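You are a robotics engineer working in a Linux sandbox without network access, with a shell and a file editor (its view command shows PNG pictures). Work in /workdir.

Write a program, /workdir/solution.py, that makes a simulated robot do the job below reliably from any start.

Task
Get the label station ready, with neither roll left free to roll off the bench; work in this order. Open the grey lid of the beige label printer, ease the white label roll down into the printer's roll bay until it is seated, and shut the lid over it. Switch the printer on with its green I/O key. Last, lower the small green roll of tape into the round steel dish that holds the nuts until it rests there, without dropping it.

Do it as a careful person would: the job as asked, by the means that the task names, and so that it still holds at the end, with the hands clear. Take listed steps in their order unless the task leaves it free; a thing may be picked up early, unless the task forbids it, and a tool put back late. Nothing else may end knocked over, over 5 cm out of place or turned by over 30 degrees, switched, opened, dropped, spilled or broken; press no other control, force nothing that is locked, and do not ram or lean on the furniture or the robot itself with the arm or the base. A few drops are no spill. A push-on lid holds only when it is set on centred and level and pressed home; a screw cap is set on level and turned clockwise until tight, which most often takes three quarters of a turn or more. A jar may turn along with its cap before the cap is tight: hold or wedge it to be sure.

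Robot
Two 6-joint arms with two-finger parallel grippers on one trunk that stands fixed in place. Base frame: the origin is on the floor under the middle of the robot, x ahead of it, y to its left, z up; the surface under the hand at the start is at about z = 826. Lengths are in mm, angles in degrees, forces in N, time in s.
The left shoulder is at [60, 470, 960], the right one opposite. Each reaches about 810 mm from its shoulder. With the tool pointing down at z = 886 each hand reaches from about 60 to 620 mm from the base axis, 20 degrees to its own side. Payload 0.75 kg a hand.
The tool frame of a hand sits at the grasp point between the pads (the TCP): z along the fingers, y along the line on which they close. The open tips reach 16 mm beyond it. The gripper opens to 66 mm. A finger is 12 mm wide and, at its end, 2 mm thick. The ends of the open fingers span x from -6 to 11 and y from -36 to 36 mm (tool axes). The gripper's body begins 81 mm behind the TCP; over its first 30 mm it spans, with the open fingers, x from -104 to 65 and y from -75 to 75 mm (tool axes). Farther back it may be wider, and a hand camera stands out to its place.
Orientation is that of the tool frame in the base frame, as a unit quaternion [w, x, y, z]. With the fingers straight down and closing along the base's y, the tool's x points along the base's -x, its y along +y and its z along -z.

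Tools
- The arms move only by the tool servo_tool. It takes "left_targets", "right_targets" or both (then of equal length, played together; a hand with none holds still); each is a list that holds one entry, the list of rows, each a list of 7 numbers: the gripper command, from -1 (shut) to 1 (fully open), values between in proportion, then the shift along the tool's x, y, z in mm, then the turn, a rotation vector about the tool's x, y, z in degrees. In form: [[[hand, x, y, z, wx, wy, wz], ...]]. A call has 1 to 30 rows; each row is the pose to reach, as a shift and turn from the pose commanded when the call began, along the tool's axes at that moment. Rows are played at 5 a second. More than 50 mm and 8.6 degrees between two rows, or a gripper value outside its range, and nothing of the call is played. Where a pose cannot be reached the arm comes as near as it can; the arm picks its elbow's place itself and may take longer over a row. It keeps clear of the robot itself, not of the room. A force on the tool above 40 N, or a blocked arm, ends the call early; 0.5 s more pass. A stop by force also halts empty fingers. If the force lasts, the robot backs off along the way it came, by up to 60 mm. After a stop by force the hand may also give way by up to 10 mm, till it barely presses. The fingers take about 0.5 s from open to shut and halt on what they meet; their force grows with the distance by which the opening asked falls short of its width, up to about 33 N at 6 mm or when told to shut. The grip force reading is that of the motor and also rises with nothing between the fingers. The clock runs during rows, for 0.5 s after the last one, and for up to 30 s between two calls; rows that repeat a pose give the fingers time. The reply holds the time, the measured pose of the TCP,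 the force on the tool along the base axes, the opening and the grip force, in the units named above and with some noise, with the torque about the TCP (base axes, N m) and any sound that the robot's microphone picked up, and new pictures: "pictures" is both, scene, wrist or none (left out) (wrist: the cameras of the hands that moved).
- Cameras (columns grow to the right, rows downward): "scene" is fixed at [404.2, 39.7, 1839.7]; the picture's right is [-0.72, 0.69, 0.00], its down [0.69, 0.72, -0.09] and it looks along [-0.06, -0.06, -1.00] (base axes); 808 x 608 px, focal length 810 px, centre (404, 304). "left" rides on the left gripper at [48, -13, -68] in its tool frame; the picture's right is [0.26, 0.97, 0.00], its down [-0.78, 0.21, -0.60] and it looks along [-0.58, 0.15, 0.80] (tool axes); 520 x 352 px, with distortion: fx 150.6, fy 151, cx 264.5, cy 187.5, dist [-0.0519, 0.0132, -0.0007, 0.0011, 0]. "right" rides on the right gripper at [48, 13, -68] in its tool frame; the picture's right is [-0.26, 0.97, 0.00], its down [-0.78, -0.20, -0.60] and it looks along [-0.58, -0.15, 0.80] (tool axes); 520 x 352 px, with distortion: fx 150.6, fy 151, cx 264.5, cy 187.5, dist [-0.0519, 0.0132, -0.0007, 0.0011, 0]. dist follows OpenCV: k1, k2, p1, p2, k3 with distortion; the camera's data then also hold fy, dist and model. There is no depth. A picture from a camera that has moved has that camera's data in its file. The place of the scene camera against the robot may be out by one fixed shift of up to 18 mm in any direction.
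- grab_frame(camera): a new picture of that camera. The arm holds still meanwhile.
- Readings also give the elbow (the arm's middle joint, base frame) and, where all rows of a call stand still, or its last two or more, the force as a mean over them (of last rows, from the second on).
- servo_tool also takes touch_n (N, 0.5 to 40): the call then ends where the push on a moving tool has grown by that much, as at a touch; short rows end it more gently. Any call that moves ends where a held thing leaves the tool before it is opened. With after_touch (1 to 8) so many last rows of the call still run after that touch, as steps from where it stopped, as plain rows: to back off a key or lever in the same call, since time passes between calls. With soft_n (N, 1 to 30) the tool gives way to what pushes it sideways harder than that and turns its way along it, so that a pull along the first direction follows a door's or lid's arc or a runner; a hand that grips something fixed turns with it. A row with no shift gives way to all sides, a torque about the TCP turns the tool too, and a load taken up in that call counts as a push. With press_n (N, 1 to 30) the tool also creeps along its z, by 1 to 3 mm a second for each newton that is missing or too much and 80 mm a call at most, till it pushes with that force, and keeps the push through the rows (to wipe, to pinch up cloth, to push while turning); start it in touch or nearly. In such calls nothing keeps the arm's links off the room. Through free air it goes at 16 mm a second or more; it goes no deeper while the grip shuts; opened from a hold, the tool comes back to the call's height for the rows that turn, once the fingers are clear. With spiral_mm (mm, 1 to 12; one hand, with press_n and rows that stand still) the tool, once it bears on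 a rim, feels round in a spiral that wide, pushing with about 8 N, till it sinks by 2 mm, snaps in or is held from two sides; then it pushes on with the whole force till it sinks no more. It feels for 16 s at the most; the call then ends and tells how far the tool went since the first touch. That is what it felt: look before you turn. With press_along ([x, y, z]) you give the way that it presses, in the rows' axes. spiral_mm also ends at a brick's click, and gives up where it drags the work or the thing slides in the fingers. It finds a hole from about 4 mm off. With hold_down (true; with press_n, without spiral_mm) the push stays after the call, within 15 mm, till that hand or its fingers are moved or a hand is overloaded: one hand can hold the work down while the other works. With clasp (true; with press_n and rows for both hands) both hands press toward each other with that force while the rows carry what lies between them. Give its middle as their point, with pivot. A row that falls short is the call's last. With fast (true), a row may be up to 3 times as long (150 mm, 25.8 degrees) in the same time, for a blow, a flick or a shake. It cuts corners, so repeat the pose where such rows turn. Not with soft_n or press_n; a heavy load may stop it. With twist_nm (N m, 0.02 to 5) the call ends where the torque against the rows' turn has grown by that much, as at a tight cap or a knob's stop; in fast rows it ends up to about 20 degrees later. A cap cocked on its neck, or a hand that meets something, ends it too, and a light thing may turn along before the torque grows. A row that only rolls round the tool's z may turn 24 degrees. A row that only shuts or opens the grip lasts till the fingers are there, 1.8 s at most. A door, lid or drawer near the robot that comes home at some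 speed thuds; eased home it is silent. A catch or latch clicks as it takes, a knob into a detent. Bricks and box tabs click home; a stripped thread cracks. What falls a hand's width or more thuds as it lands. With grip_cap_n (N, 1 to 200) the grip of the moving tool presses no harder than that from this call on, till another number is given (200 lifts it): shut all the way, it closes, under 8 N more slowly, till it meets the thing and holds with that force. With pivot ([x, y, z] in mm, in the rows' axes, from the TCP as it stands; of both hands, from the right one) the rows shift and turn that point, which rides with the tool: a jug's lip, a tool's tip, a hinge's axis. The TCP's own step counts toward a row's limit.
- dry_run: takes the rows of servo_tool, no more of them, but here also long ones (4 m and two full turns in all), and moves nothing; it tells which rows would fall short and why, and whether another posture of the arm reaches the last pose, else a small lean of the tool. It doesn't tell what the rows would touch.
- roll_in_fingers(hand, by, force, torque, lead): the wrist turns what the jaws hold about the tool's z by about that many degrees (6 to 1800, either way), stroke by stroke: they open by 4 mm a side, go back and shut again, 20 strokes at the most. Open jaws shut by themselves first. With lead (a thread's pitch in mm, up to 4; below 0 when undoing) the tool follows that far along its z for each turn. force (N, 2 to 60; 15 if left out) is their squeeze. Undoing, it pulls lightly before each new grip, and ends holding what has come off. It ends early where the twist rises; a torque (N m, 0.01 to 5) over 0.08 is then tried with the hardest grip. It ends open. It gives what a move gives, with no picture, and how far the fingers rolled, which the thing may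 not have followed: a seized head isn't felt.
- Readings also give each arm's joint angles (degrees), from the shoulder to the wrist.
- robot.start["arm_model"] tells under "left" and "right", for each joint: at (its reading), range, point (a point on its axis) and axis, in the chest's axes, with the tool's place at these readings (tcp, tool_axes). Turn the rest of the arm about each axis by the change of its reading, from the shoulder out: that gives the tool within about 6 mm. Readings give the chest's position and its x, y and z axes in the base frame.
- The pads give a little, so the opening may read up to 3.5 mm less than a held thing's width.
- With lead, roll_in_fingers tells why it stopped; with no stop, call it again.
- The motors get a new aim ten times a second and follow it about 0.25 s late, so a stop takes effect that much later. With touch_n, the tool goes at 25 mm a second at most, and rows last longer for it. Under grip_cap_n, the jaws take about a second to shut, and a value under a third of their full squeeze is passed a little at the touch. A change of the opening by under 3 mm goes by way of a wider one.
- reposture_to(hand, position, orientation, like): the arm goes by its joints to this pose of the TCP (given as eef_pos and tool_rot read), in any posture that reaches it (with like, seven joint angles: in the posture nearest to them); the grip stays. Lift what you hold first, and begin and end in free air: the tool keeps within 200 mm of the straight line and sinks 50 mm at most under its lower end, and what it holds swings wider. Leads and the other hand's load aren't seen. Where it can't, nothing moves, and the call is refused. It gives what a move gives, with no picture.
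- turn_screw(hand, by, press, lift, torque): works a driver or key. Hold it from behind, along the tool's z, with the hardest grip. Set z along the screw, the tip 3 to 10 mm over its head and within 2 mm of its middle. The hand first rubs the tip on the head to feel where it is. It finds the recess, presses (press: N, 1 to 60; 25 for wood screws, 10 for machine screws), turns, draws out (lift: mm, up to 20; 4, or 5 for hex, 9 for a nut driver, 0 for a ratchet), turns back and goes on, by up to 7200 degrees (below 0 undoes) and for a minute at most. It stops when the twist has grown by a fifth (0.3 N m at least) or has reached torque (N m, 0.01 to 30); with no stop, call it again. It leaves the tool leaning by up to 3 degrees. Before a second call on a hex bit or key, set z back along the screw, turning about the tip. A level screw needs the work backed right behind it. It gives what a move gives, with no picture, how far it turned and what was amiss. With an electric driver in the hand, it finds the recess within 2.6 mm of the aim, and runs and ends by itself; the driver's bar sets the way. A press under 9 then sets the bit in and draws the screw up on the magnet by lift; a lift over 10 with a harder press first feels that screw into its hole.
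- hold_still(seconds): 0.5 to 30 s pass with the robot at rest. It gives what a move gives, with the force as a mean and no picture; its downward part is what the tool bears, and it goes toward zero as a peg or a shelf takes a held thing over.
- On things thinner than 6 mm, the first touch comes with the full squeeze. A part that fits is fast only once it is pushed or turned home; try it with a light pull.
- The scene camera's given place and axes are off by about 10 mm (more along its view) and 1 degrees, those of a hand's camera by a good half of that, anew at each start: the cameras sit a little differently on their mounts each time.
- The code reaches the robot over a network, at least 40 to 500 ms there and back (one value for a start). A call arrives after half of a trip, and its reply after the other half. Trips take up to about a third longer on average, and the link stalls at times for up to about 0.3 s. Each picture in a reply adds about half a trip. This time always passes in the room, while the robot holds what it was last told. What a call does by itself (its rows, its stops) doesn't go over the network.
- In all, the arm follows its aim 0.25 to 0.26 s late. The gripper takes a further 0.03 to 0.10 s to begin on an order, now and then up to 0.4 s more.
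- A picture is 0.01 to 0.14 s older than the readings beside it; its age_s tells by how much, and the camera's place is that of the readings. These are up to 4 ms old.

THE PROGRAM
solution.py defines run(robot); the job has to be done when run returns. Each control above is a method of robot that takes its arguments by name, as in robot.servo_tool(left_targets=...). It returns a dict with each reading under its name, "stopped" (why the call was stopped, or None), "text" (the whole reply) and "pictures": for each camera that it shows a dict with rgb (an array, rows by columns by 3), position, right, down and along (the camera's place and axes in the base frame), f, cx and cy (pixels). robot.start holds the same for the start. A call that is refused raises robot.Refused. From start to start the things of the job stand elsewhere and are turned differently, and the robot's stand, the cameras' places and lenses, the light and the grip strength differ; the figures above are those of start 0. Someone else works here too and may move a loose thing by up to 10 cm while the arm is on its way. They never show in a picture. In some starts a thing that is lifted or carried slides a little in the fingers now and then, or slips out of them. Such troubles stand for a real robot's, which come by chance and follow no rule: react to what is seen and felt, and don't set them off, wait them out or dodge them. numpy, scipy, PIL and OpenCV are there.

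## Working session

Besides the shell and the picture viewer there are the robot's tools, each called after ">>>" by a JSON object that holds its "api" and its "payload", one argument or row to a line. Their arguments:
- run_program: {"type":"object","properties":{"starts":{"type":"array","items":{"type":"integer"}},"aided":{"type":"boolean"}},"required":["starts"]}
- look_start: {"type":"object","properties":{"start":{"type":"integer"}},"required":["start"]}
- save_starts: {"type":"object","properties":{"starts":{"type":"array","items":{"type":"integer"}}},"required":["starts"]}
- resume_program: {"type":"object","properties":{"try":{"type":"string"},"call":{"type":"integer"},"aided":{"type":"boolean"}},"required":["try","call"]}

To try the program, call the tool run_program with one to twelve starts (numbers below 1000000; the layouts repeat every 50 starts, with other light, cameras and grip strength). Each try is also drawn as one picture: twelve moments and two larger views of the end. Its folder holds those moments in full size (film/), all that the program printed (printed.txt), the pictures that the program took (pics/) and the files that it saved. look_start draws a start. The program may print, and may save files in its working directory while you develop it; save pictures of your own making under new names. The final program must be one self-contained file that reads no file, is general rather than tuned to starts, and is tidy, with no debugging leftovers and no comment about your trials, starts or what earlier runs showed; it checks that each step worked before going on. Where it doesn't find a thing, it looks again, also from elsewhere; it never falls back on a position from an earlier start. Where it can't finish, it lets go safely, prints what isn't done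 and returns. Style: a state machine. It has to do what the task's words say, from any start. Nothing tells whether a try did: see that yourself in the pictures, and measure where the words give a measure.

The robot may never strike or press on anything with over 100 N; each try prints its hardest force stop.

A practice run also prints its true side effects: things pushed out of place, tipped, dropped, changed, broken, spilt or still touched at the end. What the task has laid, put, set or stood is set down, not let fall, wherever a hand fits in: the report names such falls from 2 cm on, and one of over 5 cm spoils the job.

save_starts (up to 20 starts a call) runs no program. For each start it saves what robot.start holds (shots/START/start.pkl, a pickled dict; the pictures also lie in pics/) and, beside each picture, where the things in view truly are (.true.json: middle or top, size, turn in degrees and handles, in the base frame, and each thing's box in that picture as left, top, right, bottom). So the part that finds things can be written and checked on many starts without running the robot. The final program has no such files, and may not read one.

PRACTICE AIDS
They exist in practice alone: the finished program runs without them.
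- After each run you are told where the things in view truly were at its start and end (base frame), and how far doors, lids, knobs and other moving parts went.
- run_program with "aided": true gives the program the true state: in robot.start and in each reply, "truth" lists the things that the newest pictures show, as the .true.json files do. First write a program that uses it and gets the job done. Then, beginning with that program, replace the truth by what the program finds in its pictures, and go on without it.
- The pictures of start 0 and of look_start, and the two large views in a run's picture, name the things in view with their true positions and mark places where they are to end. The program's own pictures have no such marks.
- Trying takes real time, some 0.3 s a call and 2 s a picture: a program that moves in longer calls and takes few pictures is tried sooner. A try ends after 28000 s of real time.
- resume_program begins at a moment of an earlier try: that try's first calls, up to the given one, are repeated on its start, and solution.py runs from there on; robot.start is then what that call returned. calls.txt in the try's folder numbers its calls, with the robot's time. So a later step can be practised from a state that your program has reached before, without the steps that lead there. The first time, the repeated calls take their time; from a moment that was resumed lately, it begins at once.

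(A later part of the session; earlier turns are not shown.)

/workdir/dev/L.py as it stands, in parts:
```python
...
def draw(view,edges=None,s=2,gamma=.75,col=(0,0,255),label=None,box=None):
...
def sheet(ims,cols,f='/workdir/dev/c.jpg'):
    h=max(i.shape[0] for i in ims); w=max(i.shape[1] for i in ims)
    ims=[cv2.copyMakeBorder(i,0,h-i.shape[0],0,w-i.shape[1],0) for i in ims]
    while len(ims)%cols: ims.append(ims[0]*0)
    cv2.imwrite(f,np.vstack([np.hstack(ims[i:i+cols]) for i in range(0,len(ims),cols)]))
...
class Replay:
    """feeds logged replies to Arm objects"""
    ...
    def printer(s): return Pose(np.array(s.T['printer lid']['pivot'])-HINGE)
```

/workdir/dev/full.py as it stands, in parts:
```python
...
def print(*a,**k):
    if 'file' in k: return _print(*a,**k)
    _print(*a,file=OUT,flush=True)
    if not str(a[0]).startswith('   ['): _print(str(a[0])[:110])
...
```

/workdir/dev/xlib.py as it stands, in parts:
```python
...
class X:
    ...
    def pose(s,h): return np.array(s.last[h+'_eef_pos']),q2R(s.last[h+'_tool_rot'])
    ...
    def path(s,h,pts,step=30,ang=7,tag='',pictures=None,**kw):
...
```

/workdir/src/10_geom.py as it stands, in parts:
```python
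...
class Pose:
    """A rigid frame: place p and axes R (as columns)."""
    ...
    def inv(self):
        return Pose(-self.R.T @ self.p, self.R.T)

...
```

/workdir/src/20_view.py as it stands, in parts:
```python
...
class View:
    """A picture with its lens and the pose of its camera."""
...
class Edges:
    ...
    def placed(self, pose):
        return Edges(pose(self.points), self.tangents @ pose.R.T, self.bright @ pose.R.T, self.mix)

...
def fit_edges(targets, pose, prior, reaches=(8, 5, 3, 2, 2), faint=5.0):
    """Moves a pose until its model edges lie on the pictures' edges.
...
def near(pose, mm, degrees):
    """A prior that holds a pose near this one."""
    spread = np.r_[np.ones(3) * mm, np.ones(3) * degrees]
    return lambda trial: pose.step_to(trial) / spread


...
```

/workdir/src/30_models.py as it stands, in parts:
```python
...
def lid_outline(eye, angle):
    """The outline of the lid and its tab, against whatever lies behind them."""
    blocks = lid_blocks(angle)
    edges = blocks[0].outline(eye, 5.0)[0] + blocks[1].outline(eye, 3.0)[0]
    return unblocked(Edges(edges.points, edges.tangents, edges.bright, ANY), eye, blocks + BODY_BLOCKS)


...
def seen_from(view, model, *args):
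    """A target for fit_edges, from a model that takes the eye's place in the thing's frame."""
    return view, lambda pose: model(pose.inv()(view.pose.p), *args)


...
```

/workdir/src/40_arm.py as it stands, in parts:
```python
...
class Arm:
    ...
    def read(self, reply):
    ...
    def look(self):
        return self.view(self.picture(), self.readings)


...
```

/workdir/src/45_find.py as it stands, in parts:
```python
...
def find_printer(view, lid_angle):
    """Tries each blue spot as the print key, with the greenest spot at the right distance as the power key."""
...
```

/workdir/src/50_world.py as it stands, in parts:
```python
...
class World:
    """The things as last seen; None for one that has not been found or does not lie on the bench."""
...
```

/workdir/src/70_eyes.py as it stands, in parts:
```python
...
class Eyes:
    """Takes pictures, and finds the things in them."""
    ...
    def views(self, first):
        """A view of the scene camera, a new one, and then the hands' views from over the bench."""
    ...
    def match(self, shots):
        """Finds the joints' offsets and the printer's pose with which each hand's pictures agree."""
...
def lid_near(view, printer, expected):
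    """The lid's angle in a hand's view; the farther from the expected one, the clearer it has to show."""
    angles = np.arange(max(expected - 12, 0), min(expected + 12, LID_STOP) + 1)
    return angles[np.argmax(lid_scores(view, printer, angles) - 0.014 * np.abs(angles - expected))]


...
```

```bash
cd /workdir; sed -n '/inject shove/,$p' runs/022_start54/diag.txt | cut -c1-190 | grep -v bright
```

```text
>> inject shove axial
== shove_roll [54] t124 lid 92.9 roll [ -46. -227.  -39.] yaw -16.0 tilt 0 tape [241.0, -190.0, 835.0] 0
  shove left [ 0.6 -0.2 -0.8] (np.float64(344.2020871648899), 50) [ 87.   30.1  67.  -34.5  73.4  78.5]
  roll_near 86/100 [-0.3 -0.6  0.   0.   0.  -0.1] err [3.1 2.2 0. ] yaw 0.1 tilt -0.0/0
  roll_near 70/82 [2.1 4.2 0.  0.  0.  2. ] err [-1.8 -3.6  0. ] yaw -4.0 tilt -0.0/12
  roll_near 7/39 None err 
A thing is not where it was; looking again.
== review [66] t146 lid 92.9 roll [  28. -167.  -39.] yaw 82.0 tilt 176 tape [241.0, -190.0, 835.0] 0
  find_dish 68/72 [444.4 -56.1 866.5]
  find_tape 80/80 [ 244.1 -187.2  834.9] [ 3.1  2.8 -0.1]
  find_roll 100/100 [335.6 -19.4 864. ] [2.6 2.6 0. ] yaw -0.3 tilt -0.0/176
  lid above 86.0 known 86.0 true 92.9
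== fetch_roll [71] t155 lid 92.9 roll [  28. -167.  -39.] yaw 82.0 tilt 176 tape [241.0, -190.0, 835.0] 0
  pinch right az 82 dip 20 [ 35.8   3.8 132.5 -70.7 -45.7 -46. ]
  roll_near 85/95 [ 2.1 -2.7  0.   0.   0.   0.6] err [ 4.7 -0.1  0. ] yaw 0.3 tilt -0.0/176
  roll_near 85/92 [-0.3  0.1  0.   0.   0.   0.1] err [4.5 0.1 0. ] yaw 0.5 tilt -0.0/176
  roll_near 78/90 [-0.1  0.2  0.   0.   0.  -0.1] err [4.3 0.2 0. ] yaw 0.4 tilt -0.0/176
  work [84] miss [ 0.  -0.1 -3.3 -0.5  0.3  0.1] gap 29.4 lid 92.9 roll [  26. -177.  -29.] yaw 83.0 tilt 163 tape [241.0, -190.0, 835.0] 0
  held 63/72 change [ 0.6 -0.4  0.6  1.2  0.2 -0. ] err [ 4.   0.9 -0.4] yaw 0.3 tilt 19.6/159 gap 28.0
== lay_roll [87] t180 lid 92.9 roll [  29. -178.   -6.] yaw 82.0 tilt 159 tape [241.0, -190.0, 835.0] 0
  held 72/73 change [ 0.4  0.4 -0.1 -0.9  0.6  0. ] err [5.  1.8 0.3] yaw 0.5 tilt 31.0/148 gap 28.3
  work [93] miss [-0.6  0.3 -0.9 -0.1 -0.1  0.3] gap 65.9 lid 92.9 roll [ -10. -243.  -39.] yaw 120.0 tilt 169 tape [241.0, -190.0, 835.0] 0
== review [93] t198 lid 92.9 roll [ -10. -243.  -39.] yaw 120.0 tilt 169 tape [241.0, -190.0, 835.0] 0
  find_dish 72/72 [444.4 -56.1 866.6]
  find_tape 80/80 [ 244.2 -187.1  834.9] [ 3.2  2.9 -0.1]
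  find_roll 80/80 [298.  -94.8 864. ] [3.  3.2 0. ] yaw 0.4 tilt -0.0/169
  lid above 86.0 known 86.0 true 92.9
== fetch_roll [99] t206 lid 92.9 roll [ -10. -243.  -39.] yaw 120.0 tilt 169 tape [241.0, -190.0, 835.0] 0
  pinch left az -60 dip 20 [  74.    10.5  122.7   32.   -26.2 -114.3]
  roll_near 91/91 [ 0.1  1.3  0.   0.   0.  -0.4] err [3.1 4.5 0. ] yaw 0.0 tilt -0.0/169
  roll_near 91/91 [-0.6  0.4  0.   0.   0.   0.1] err [2.5 4.9 0. ] yaw 0.1 tilt -0.0/169
  roll_near 86/90 [ 0.5 -0.9  0.   0.   0.   0.2] err [2.9 3.9 0. ] yaw 0.3 tilt -0.0/169
  work [109] miss [-1.4  0.9 -6.1  0.8  0.2 -0.4] gap 30.6 lid 92.9 roll [ -16. -233.  -30.] yaw 121.0 tilt 162 tape [241.0, -190.0, 835.0] 0
  held 69/72 change [ 0.8  1.3  0.1 -2.6  0.7  0. ] err [ 4.   3.5 -1. ] yaw 0.5 tilt 18.2/159 gap 28.8
== seat_roll [112] t233 lid 92.9 roll [ -20. -233.   -7.] yaw 120.0 tilt 159 tape [241.0, -190.0, 835.0] 0
  held 61/72 change [ 0.1 -1.9  0.2  2.9  0.5 -0. ] err [ 2.3  4.6 -2.8] yaw 0.0 tilt 16.0/161 gap 28.5
  printer_near [-2.4  1.4 -0.6 -0.  -0.1 -0.2] err [-0.   4.5 -2.4 -0.  -0.1 -0. ]
  work [122] miss [ 0.2  1.1 -2.1 -0.   0.2 -0. ] gap 63.8 lid 93.1 roll [ 91.  -2. -27.] yaw 89.0 tilt 161 tape [241.0, -190.0, 835.0] 0
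== check_bay [122] t263 lid 93.1 roll [ 91.  -2. -27.] yaw 89.0 tilt 161 tape [241.0, -190.0, 835.0] 0
  printer_near [-1.4  1.2 -0.7  0.4 -0.1 -0.2] err [ 0.9  4.3 -2.5  0.4 -0.1 -0.1]
  printer_near [ 0.2  1.  -0.1 -0.3  0.3 -0.2] err [ 2.6  4.1 -1.9 -0.3  0.3 -0. ]
  in bay 165/215 [ 92.2  -4.7 -27. ] [ 0.8 57.2 -3.7] lid 93.1 roll [ 91.  -2. -27.] yaw 89.0 tilt 161 tape [241.0, -190.0, 835.0] 0
== review [129] t271 lid 93.1 roll [ 91.  -2. -27.] yaw 89.0 tilt 161 tape [241.0, -190.0, 835.0] 0
  find_dish 72/72 [444.4 -56.1 866.7]
  find_tape 80/80 [ 244.1 -187.1  834.9] [ 3.1  2.9 -0.1]
  lid above 90.0 known 86.0 true 93.1
== shut_lid [131] t274 lid 93.1 roll [ 91.  -2. -27.] yaw 89.0 tilt 161 tape [241.0, -190.0, 835.0] 0
  printer_near [0. 0. 0. 0. 0. 0.] err [ 2.4  3.1 -1.8  0.   0.   0.1]
  lid near 87.0 expected 90.0 true 93.1
  work [141] miss [ 1.   0.   2.7 -0.7 -0.3  0.2] gap 28.4 lid 96.1 roll [ 91.  -2. -27.] yaw 89.0 tilt 161 tape [241.0, -190.0, 835.0] 0
  work [142] miss [ 2.1  0.4 -0.9  0.1 -0.2  0.1] gap 28.6 lid 96.1 roll [ 91.  -2. -27.] yaw 89.0 tilt 161 tape [241.0, -190.0, 835.0] 0
  lid near 1 expected 0 true 96.1
== review [143] t298 lid 96.1 roll [ 91.  -2. -27.] yaw 89.0 tilt 161 tape [241.0, -190.0, 835.0] 0
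  find_dish 72/72 [444.4 -56.1 866.7]
  find_tape 80/80 [ 244.2 -187.2  834.9] [ 3.2  2.8 -0.1]
  lid above 94.0 known 1 true 96.1
== shut_lid [148] t306 lid 96.1 roll [ 91.  -2. -27.] yaw 89.0 tilt 161 tape [241.0, -190.0, 835.0] 0
  printer_near [0. 0. 0. 0. 0. 0.] err [ 2.4  3.1 -1.8  0.   0.   0.1]
  lid near 91.0 expected 94.0 true 96.1
  work [157] miss [ 1.4 -1.6  3.3 -0.6 -0.8 -0. ] gap 28.7 lid 99.7 roll [ 91.  -2. -27.] yaw 89.0 tilt 161 tape [241.0, -190.0, 835.0] 0
  work [158] miss [ 1.7 -1.4 -0.3 -0.  -0.3  0.2] gap 29.4 lid 99.8 roll [ 91.  -2. -27.] yaw 89.0 tilt 161 tape [241.0, -190.0, 835.0] 0
  lid near 1 expected 0 true 99.8
== review [159] t330 lid 99.8 roll [ 91.  -2. -27.] yaw 89.0 tilt 161 tape [241.0, -190.0, 835.0] 0
  find_dish 72/72 [444.4 -56.1 866.7]
  find_tape 80/80 [ 244.2 -187.1  834.9] [ 3.2  2.9 -0.1]
  lid above 96.0 known 1 true 99.8
== shut_lid [164] t338 lid 99.8 roll [ 91.  -2. -27.] yaw 89.0 tilt 161 tape [241.0, -190.0, 835.0] 0
  printer_near [0. 0. 0. 0. 0. 0.] err [ 2.4  3.1 -1.8  0.   0.   0.1]
  lid near 98.0 expected 96.0 true 99.8
   [175] t363 heard: click
  work [175] miss [ 1.6  0.2  3.4 -0.4 -0.4  0.2] gap 28.7 lid -0.0 roll [ 91.  -2. -27.] yaw 89.0 tilt 161 tape [241.0, -190.0, 835.0] 0
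  work [176] miss [ 1.5  0.8  1.4 -0.2 -0.2  0.2] gap 29.1 lid -0.0 roll [ 91.  -2. -27.] yaw 89.0 tilt 161 tape [241.0, -190.0, 835.0] 0
== review [176] t365 lid -0.0 roll [ 91.  -2. -27.] yaw 89.0 tilt 161 tape [241.0, -190.0, 835.0] 0
  find_dish 72/72 [444.4 -56.1 866.7]
  find_tape 80/80 [ 244.2 -187.1  834.8] [ 3.2  2.9 -0.2]
  lid above 0 known 0 true -0.0
  lit False 0
== switch_on [181] t372 lid -0.0 roll [ 91.  -2. -27.] yaw 89.0 tilt 161 tape [241.0, -190.0, 835.0] 0
  printer_near [ 0.   0.7  0.  -0.3  0.2 -0.1] err [ 2.4  3.8 -1.8 -0.3  0.2  0.1]
  lit False 0
   [188] t383 heard: click
== review [189] t385 lid -0.0 roll [ 91.  -2. -27.] yaw 89.0 tilt 161 tape [241.0, -190.0, 835.0] 0
  find_dish 72/72 [444.4 -56.1 866.7]
  find_tape 80/80 [ 244.1 -187.1  834.9] [ 3.1  2.9 -0.1]
  lid above 0 known 0 true -0.0
  lit True 154
  find_dish 72/72 [444.4 -56.1 866.7]
  tape in dish False
== fetch_tape [191] t387 lid -0.0 roll [ 91.  -2. -27.] yaw 89.0 tilt 161 tape [241.0, -190.0, 835.0] 0
  tape_near 80/80 [ 2.2 -0.7  1.3  0.  -0.  -4. ] err [5.4 2.2 1.1]
  tape_near 78/78 [-0.5 -0.3  0.   0.   0.   0. ] err [4.9 1.9 1.1]
  tape_near 66/66 [ 0.1  0.2 -0.   0.   0.   0. ] err [4.9 2.1 1.1]
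  work [200] miss [ 0.7  1.7 -0.2  0.1 -0.2 -0.3] gap 19.6 lid -0.0 roll [ 91.  -2. -27.] yaw 89.0 tilt 161 tape [241.0, -190.0, 835.0] 0
  held 46/47 change [-0.8 -0.3  0.5 -0.   0.6 -0. ] err [4.8 2.3 0. ] gap 13.5
== set_tape [203] t404 lid -0.0 roll [ 91.  -2. -27.] yaw 89.0 tilt 161 tape [242.0, -189.0, 860.0] 0
  held 45/47 change [-0.2  0.   0.1  0.4 -0.4 -0.1] err [ 3.5  1.6 -0.5] gap 13.5
  work [213] miss [ 1.   0.   0.9  0.2 -0.1 -0.1] gap 26.4 lid -0.0 roll [ 91.  -2. -27.] yaw 89.0 tilt 161 tape [443.0, -59.0, 857.0] 0
== review [213] t422 lid -0.0 roll [ 91.  -2. -27.] yaw 89.0 tilt 161 tape [443.0, -59.0, 857.0] 0
  find_dish 72/72 [444.5 -56.1 866.2]
  find_tape 75/80 [447.7 -51.2 836.7] [  4.7   7.8 -20.3]
  lid above 0 known 0 true -0.0
  lit True 159
  find_dish 72/72 [444.5 -56.1 866.2]
  tape in dish True
The label station is ready.
END lid -0.0 roll [ 91.  -2. -27.] yaw 89.0 tilt 161 tape [443.0, -59.0, 857.0] 0
```

```bash
cd /workdir; ls runs/*/log.pkl | wc -l; ls runs/*/log.pkl | tr '\n' ' '; echo; sed -n '/inject shove/,/== fetch_roll/p;/== fetch_tape/,$p' runs/022_start60/diag.txt | cut -c1-170 | grep -v bright; echo; grep -E 'roll_near|not where|pinch|== fetch' runs/022_start9/diag.txt | cut -c1-170; python3 - <<'EOF'
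import cv2,numpy as np
ims=[cv2.imread('/workdir/runs/'+f) for f in('022_start54/v061_roll.jpg','022_start54/v063_roll.jpg','022_start54/v065_roll.jpg','022_start60/v150_held.jpg')]
cv2.imwrite('/workdir/dev/c.jpg',np.vstack([np.hstack(ims[:2]),np.hstack(ims[2:])]))
EOF
```

```text
52
runs/002_start0/log.pkl runs/003_start0/log.pkl runs/004_start0/log.pkl runs/005_start11/log.pkl runs/006_start3/log.pkl runs/008_start7/log.pkl runs/009_start0/log.pkl runs/010_start0/log.pkl runs/010_start11/log.pkl runs/010_start3/log.pkl runs/011_start0/log.pkl runs/012_start0/log.pkl runs/012_start17/log.pkl runs/013_start4/log.pkl runs/014_start4/log.pkl runs/015_start0/log.pkl runs/016_start0/log.pkl runs/017_start0/log.pkl runs/017_start4/log.pkl runs/018_start1/log.pkl runs/018_start12/log.pkl runs/018_start2/log.pkl runs/018_start3/log.pkl runs/018_start4/log.pkl runs/018_start5/log.pkl runs/018_start6/log.pkl runs/018_start8/log.pkl runs/019_start13/log.pkl runs/019_start14/log.pkl runs/019_start15/log.pkl runs/019_start2/log.pkl runs/019_start7/log.pkl runs/019_start9/log.pkl runs/020_start10/log.pkl runs/020_start11/log.pkl runs/020_start14/log.pkl runs/020_start16/log.pkl runs/020_start17/log.pkl runs/020_start18/log.pkl runs/020_start19/log.pkl runs/020_start2/log.pkl runs/021_start54/log.pkl runs/021_start56/log.pkl runs/021_start58/log.pkl runs/021_start59/log.pkl runs/021_start60/log.pkl runs/021_start62/log.pkl runs/021_start63/log.pkl runs/021_start65/log.pkl runs/022_start60/log.pkl runs/022_start62/log.pkl runs/022_start9/log.pkl 
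>> inject shove side
== shove_roll [60] t151 lid 93.0 roll [ -55. -155.  -39.] yaw -14.0 tilt 0 tape [361.0, -260.0, 835.0] 0
  shove right [ 0.1  0.6 -0.8] (np.float64(435.3528186947751), 50) [ 43.2  -1.2 112.5  27.5  41.4 -48.6]
  roll_near 73/74 [-1.6  1.8  0.   0.   0.   0.3] err [-2.3 -3.   0. ] yaw -0.4 tilt -0.0/0
  roll_near 57/58 [ 0.3 -0.5  0.   0.   0.  -0.2] err [-2.1 -3.5  0. ] yaw -0.5 tilt -0.0/0
  roll_near 36/37 [-0.2 -0.1  0.   0.   0.   0.1] err [-2.3 -3.6  0. ] yaw -0.4 tilt -0.0/0
  work [70] miss [-0.1 -1.3 -0.8 -0.3  0.2 -0.1] gap 0.1 lid 93.0 roll [ -44. -113.  -39.] yaw -14.0 tilt 44 tape [361.0, -260.0, 835.0] 0
== review [70] t177 lid 93.0 roll [ -44. -113.  -39.] yaw -14.0 tilt 44 tape [361.0, -260.0, 835.0] 0
  find_dish 71/72 [ 539.1 -116.4  872.2]
  find_tape 80/80 [ 358.4 -265.1  836.9] [-2.6 -5.1  1.9]
  find_roll 65/80 [361.  -22.7 864. ] [-0.  -4.7  0. ] yaw -0.5 tilt -0.0/44
  lid above 93.0 known 93.0 true 93.0
== fetch_roll [72] t179 lid 93.0 roll [ -44. -113.  -39.] yaw -14.0 tilt 44 tape [361.0, -260.0, 835.0] 0
== fetch_tape [132] t298 lid -0.0 roll [ 96.  -2. -27.] yaw -90.0 tilt 41 tape [361.0, -260.0, 835.0] 0
  tape_near 80/80 [-0.5  2.2 -2.3  0.   0.1  0. ] err [-3.1 -2.9 -0.4]
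  tape_near 80/80 [-0.4 -0.4  0.1  0.   0.   0. ] err [-3.4 -3.3 -0.2]
  tape_near 61/67 [-0.7 -0.4  0.3  0.   0.   0. ] err [-4.1 -3.7  0. ]
  work [142] miss [ 1.2 -0.1  0.4  0.2 -0.4 -0.1] gap 18.9 lid -0.0 roll [ 96.  -2. -27.] yaw -90.0 tilt 41 tape [361.0, -261.0, 835.0] 0
  held 40/48 change [-0.2 -2.2  1.  -0.4 -0.2  0.1] err [-3.9 -4.2 -1.5] gap 13.9
== set_tape [145] t316 lid -0.0 roll [ 96.  -2. -27.] yaw -90.0 tilt 41 tape [362.0, -261.0, 859.0] 0
  held 39/47 change [-0.  -0.   0.1  0.3 -0.3 -0.1] err [-2.3 -4.9 -1.9] gap 13.9
The dish is not where it was.
  find_dish 71/72 [ 539.2 -116.4  872. ]
== set_tape [155] t336 lid -0.0 roll [ 96.  -2. -27.] yaw -90.0 tilt 41 tape [366.0, -261.0, 863.0] 1
  held 41/47 change [-0.   0.1  0.1  0.   0.9 -0.2] err [-2.1 -5.6 -2.1] gap 13.9
  work [166] miss [ 0.5 -0.8  0.8 -0.3 -0.1 -0.1] gap 26.2 lid -0.0 roll [ 96.  -2. -27.] yaw -90.0 tilt 41 tape [541.0, -110.0, 857.0] 0
== review [166] t357 lid -0.0 roll [ 96.  -2. -27.] yaw -90.0 tilt 41 tape [541.0, -110.0, 857.0] 0
  find_dish 71/72 [ 539.3 -116.3  871.5]
  find_tape 79/80 [ 543.8 -111.1  836. ] [  2.8  -1.1 -21. ]
  lid above 0 known 0 true -0.0
  lit True 339
  find_dish 71/72 [ 539.3 -116.3  871.5]
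  tape in dish True
The label station is ready.
END lid -0.0 roll [ 96.  -2. -27.] yaw -90.0 tilt 41 tape [541.0, -110.0, 857.0] 0

== fetch_roll [55] t137 lid 91.6 roll [  -1. -197.  -39.] yaw 15.0 tilt 0 tape [328.0, -307.0, 835.0] 0
  pinch right az 16 dip 20 [ 85.3  -2.9 141.2 -91.1  61.8  45. ]
  roll_near 87/93 [-3.7  1.7  0.   0.   0.   0.2] err [-1.6  2.2  0. ] yaw 0.9 tilt -0.0/0
  roll_near 81/91 [0.2 4.1 0.  0.  0.  1.1] err [ -8.4 -23.7   0. ] yaw -16.1 tilt -0.0/45
  roll_near 87/99 [20.2 53.4  0.   0.   0.  57.6] err [-2.2  2.7  0. ] yaw 0.5 tilt -0.0/111
A thing is not where it was; looking again.
== fetch_roll [64] t151 lid 91.6 roll [  20. -140.  -39.] yaw 74.0 tilt 111 tape [328.0, -307.0, 835.0] 0
  pinch right az 75 dip 20 [ 23.6  -1.  138.8 -74.  -49.4 -46.6]
  roll_near 95/97 [ 2.  -2.9  0.   0.   0.  -0. ] err [-0.3 -0.2  0. ] yaw 0.5 tilt -0.0/111
  roll_near 90/91 [-0.3  0.6  0.   0.   0.   0. ] err [-0.6  0.4  0. ] yaw 0.5 tilt -0.0/111
  roll_near 87/89 [-0.2  0.3  0.   0.   0.   0.1] err [-0.8  0.7  0. ] yaw 0.6 tilt -0.0/111
== fetch_roll [90] t192 lid 91.6 roll [ -13. -157.  -39.] yaw -15.0 tilt 116 tape [328.0, -307.0, 835.0] 0
  pinch left az -15 dip 20 [ 89.2  38.5  74.8 -76.8  68.2  17.9]
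  roll_near 94/96 [-0.3  0.1  0.   0.   0.  -0.3] err [1.  0.3 0. ] yaw -0.4 tilt -0.0/116
  roll_near 91/93 [ 0.1 -0.4  0.   0.   0.   0. ] err [ 1.2 -0.1  0. ] yaw -0.4 tilt -0.0/116
  roll_near 92/95 [-0.  -0.3  0.   0.   0.  -0. ] err [ 1.2 -0.5  0. ] yaw -0.4 tilt -0.0/116
== fetch_tape [150] t297 lid -0.0 roll [ 96.   1. -27.] yaw -90.0 tilt 116 tape [328.0, -307.0, 835.0] 0
```

View /workdir/dev/c.jpg

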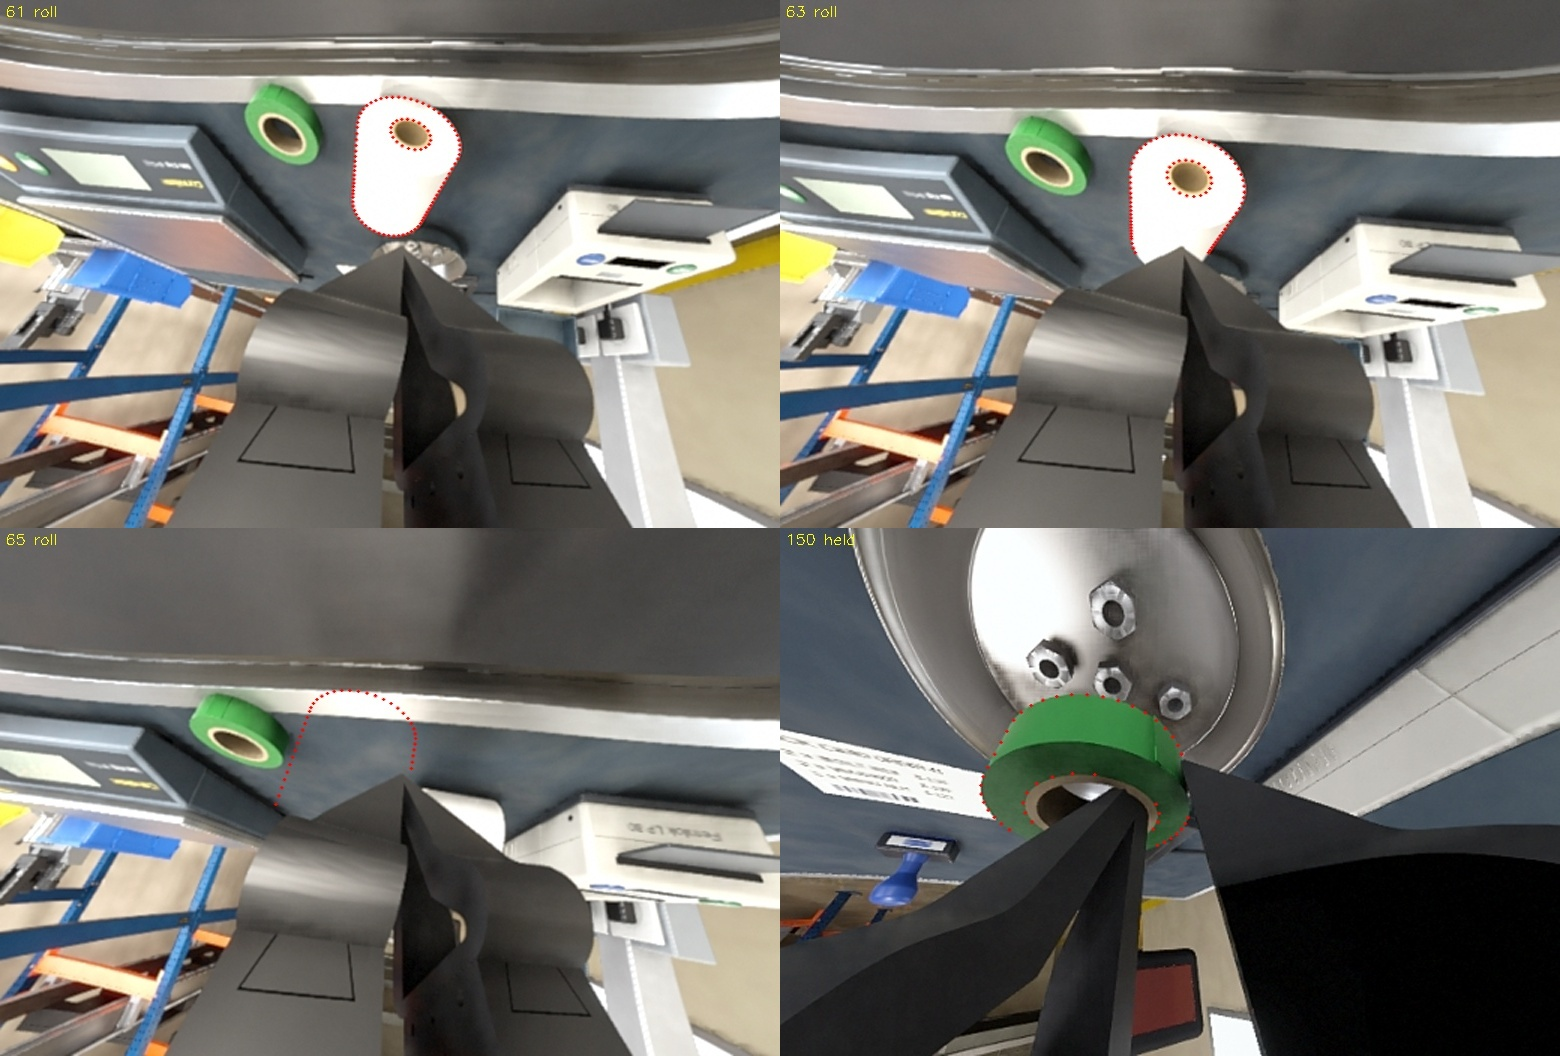

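```bash
cd /workdir; cat > dev/t41.py <<'EOF'
# cache calibrated views of logged runs: dev/views.pkl  run -> dict(printer, views=[(i,state,arm,View-args,truth)])
exec(open('dev/L.py').read())
import os,re
from multiprocessing import Pool
def f(run):
    rp=Replay(run,False); shots={a:[] for a in rp.arms.values()}; scene=None
    for i,n,kw,r in rp:
        if n=='grab_frame' and kw['camera']!='scene':
            a=rp.arms[kw['camera']]; shots[a].append((r['pictures'][a.name],a.readings))
        if n=='grab_frame' and kw['camera']=='scene':
            if scene: break
            scene=View(r['pictures']['scene'])
    w=World(); w.printer=find_printer(scene,0); arms=list(rp.arms.values()); e=Eyes(rp,arms,w); e.match(shots)
    seen=find_printer(View(r['pictures']['scene']),0); corr=w.printer@seen.inv()
    return run,dict(printer=(w.printer.p,w.printer.R),corr=(corr.p,corr.R),arms={a.name:(a.offsets,a.camera.p,a.camera.R) for a in arms})
if __name__=='__main__':
    old=pickle.load(open('dev/cals.pkl','rb')) if os.path.exists('dev/cals.pkl') else {}
    runs=sorted(p.split('/')[1] for g in ['01[89]_*','02*','03*'] for p in glob.glob('runs/'+g+'/log.pkl'))
    with Pool(2) as p: old.update(dict(p.map(f,[r for r in runs if r not in old])))
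    pickle.dump(old,open('dev/cals.pkl','wb'))
EOF
cat >> dev/L.py <<'EOF'
def looks(run):
    """yields (i,state,camera,view,replay,printer) for all pictures after calibration"""
    import re
    c=pickle.load(open('/workdir/dev/cals.pkl','rb'))[run]; rp=Replay(run,False); P=Pose(*c['printer'])
    for h,(o,p,R) in c['arms'].items(): rp.arms[h].offsets=o; rp.arms[h].camera=Pose(p,R)
    st=[(int(k),n) for n,k in re.findall(r'== (\w+) \[(\d+)\]',open(f'/workdir/runs/{run}/diag.txt').read())]
    for i,n,kw,r in rp:
        s=[n_ for k,n_ in st if k<i]
        if n=='grab_frame' and s and s[-1]!='find_station':
            cam=kw['camera']
            if cam=='scene': v=View(r['pictures'][cam]); v.pose=Pose(*c['corr'])@v.pose
            else: v=rp.arms[cam].look()
            yield i,s[-1],cam,v,rp,P
def cal_runs(): return sorted(pickle.load(open('/workdir/dev/cals.pkl','rb')))
EOF
time OMP_NUM_THREADS=1 python3 dev/t41.py
```

```text
real	7m8.497s
user	12m59.544s
sys	0m6.770s
```

```bash
cd /workdir; cat > dev/t42.py <<'EOF'
exec(open('dev/L.py').read())
out=[]
for run in cal_runs():
    for i,s,cam,v,rp,P in looks(run):
        t=rp.T['printer lid']['now']
        if (s in('open_lid','shut_lid') and cam=='left') or (s=='review' and t>20):
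            out.append((run,i,s,cam,t,v.rgb.astype(np.uint8),v.hidden,v.focal,v.centre,v.dist,(v.pose.p,v.pose.R),(P.p,P.R)))
pickle.dump(out,open('/tmp/lidv.pkl','wb')); print(len(out))
EOF
python3 dev/t42.py
cat >> dev/L.py <<'EOF'
def mkview(rgb,hidden,focal,centre,dist,pose):
    v=View.__new__(View); v.rgb=rgb.astype(np.float32); v.hidden=hidden; v.focal=focal; v.centre=centre; v.dist=dist; v.pose=Pose(*pose); return v
EOF
cat > dev/t43.py <<'EOF'
exec(open('dev/L.py').read())
D=pickle.load(open('/tmp/lidv.pkl','rb')); ims=[]
rng=np.random.default_rng(0)
for run,i,s,cam,t,*va,P in D:
    if cam!='left' or t<20: continue
    v=mkview(*va); P=Pose(*P); angles=np.arange(78,105,2); sc=[]
    for a in angles:
        f=fit_edges([seen_from(v,lid_outline,a)],P,near(P,2,.3),(5,3,2),3); sc.append(f.fitting/max(f.tried,30))
    sc=np.array(sc); far=np.abs(angles-t)>3.5
    print(run,s[:4],t,'best',angles[sc.argmax()],f'{sc[~far].max():.2f} far {sc[far].max():.2f} @{angles[far][sc[far].argmax()]} old',lid_near(v,P,92))
    if len(ims)<6 and rng.random()<.25: ims.append(draw(v,lid_outline(P.inv()(v.pose.p),t).placed(P),1.6,.6,box=(80,0,440,200),label=run))
sheet(ims,3)
EOF
python3 dev/t43.py
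```

```text
183
018_start1 shut 91.4 best 92 0.65 far 0.40 @78 old 91
018_start12 shut 91.1 best 90 0.66 far 0.40 @104 old 90
018_start2 shut 92.2 best 90 0.68 far 0.49 @104 old 92
018_start3 shut 93.0 best 92 0.73 far 0.49 @80 old 93
018_start4 shut 92.7 best 92 0.70 far 0.51 @88 old 92
018_start5 shut 92.1 best 92 0.70 far 0.42 @86 old 92
018_start6 shut 92.7 best 92 0.60 far 0.52 @104 old 91
018_start8 shut 92.3 best 92 0.78 far 0.46 @80 old 93
019_start13 shut 92.4 best 92 0.82 far 0.51 @96 old 91
019_start14 shut 91.4 best 92 0.82 far 0.46 @104 old 90
019_start15 shut 92.0 best 92 0.64 far 0.64 @88 old 91
019_start7 shut 92.9 best 92 0.63 far 0.44 @100 old 92
019_start9 shut 90.9 best 90 0.67 far 0.49 @78 old 92
020_start10 shut 92.6 best 92 0.78 far 0.55 @78 old 93
020_start11 shut 92.6 best 92 0.84 far 0.64 @88 old 88
020_start14 shut 92.1 best 92 0.75 far 0.57 @88 old 92
020_start16 shut 91.7 best 92 0.79 far 0.51 @78 old 91
020_start17 shut 93.8 best 94 0.79 far 0.56 @90 old 94
020_start18 shut 92.3 best 92 0.77 far 0.61 @88 old 92
020_start19 shut 93.2 best 94 0.80 far 0.49 @100 old 93
020_start2 shut 92.9 best 92 0.69 far 0.43 @102 old 91
021_start54 open 93.2 best 94 0.55 far 0.54 @78 old 93
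021_start54 shut 93.4 best 94 0.69 far 0.60 @78 old 91
021_start56 open 92.4 best 92 0.78 far 0.57 @86 old 92
021_start56 shut 92.6 best 94 0.90 far 0.56 @80 old 92
021_start58 open 91.8 best 90 0.73 far 0.51 @86 old 91
021_start58 shut 91.8 best 90 0.73 far 0.66 @88 old 91
021_start59 open 93.2 best 94 0.71 far 0.50 @100 old 93
021_start59 shut 93.5 best 94 0.68 far 0.53 @102 old 93
021_start60 open 92.9 best 92 0.80 far 0.69 @80 old 91
021_start62 open 92.0 best 90 0.71 far 0.53 @88 old 88
021_start62 shut 92.4 best 92 0.71 far 0.49 @88 old 88
021_start63 open 91.8 best 92 0.82 far 0.58 @88 old 91
021_start63 revi 91.8 best 98 0.82 far 0.88 @98 old 92
021_start63 revi 91.8 best 96 0.77 far 0.83 @96 old 92
021_start63 shut 92.0 best 92 0.91 far 0.56 @102 old 91
021_start65 open 93.3 best 94 0.67 far 0.48 @88 old 93
021_start65 shut 93.6 best 94 0.70 far 0.63 @90 old 93
022_start60 open 93.0 best 92 0.78 far 0.53 @80 old 92
022_start60 shut 93.3 best 94 0.89 far 0.49 @104 old 93
022_start62 open 91.9 best 92 0.54 far 0.48 @80 old 91
022_start62 shut 92.1 best 92 0.70 far 0.49 @86 old 92
022_start9 open 91.6 best 90 0.85 far 0.52 @104 old 91
022_start9 shut 91.8 best 90 0.79 far 0.59 @78 old 90
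```

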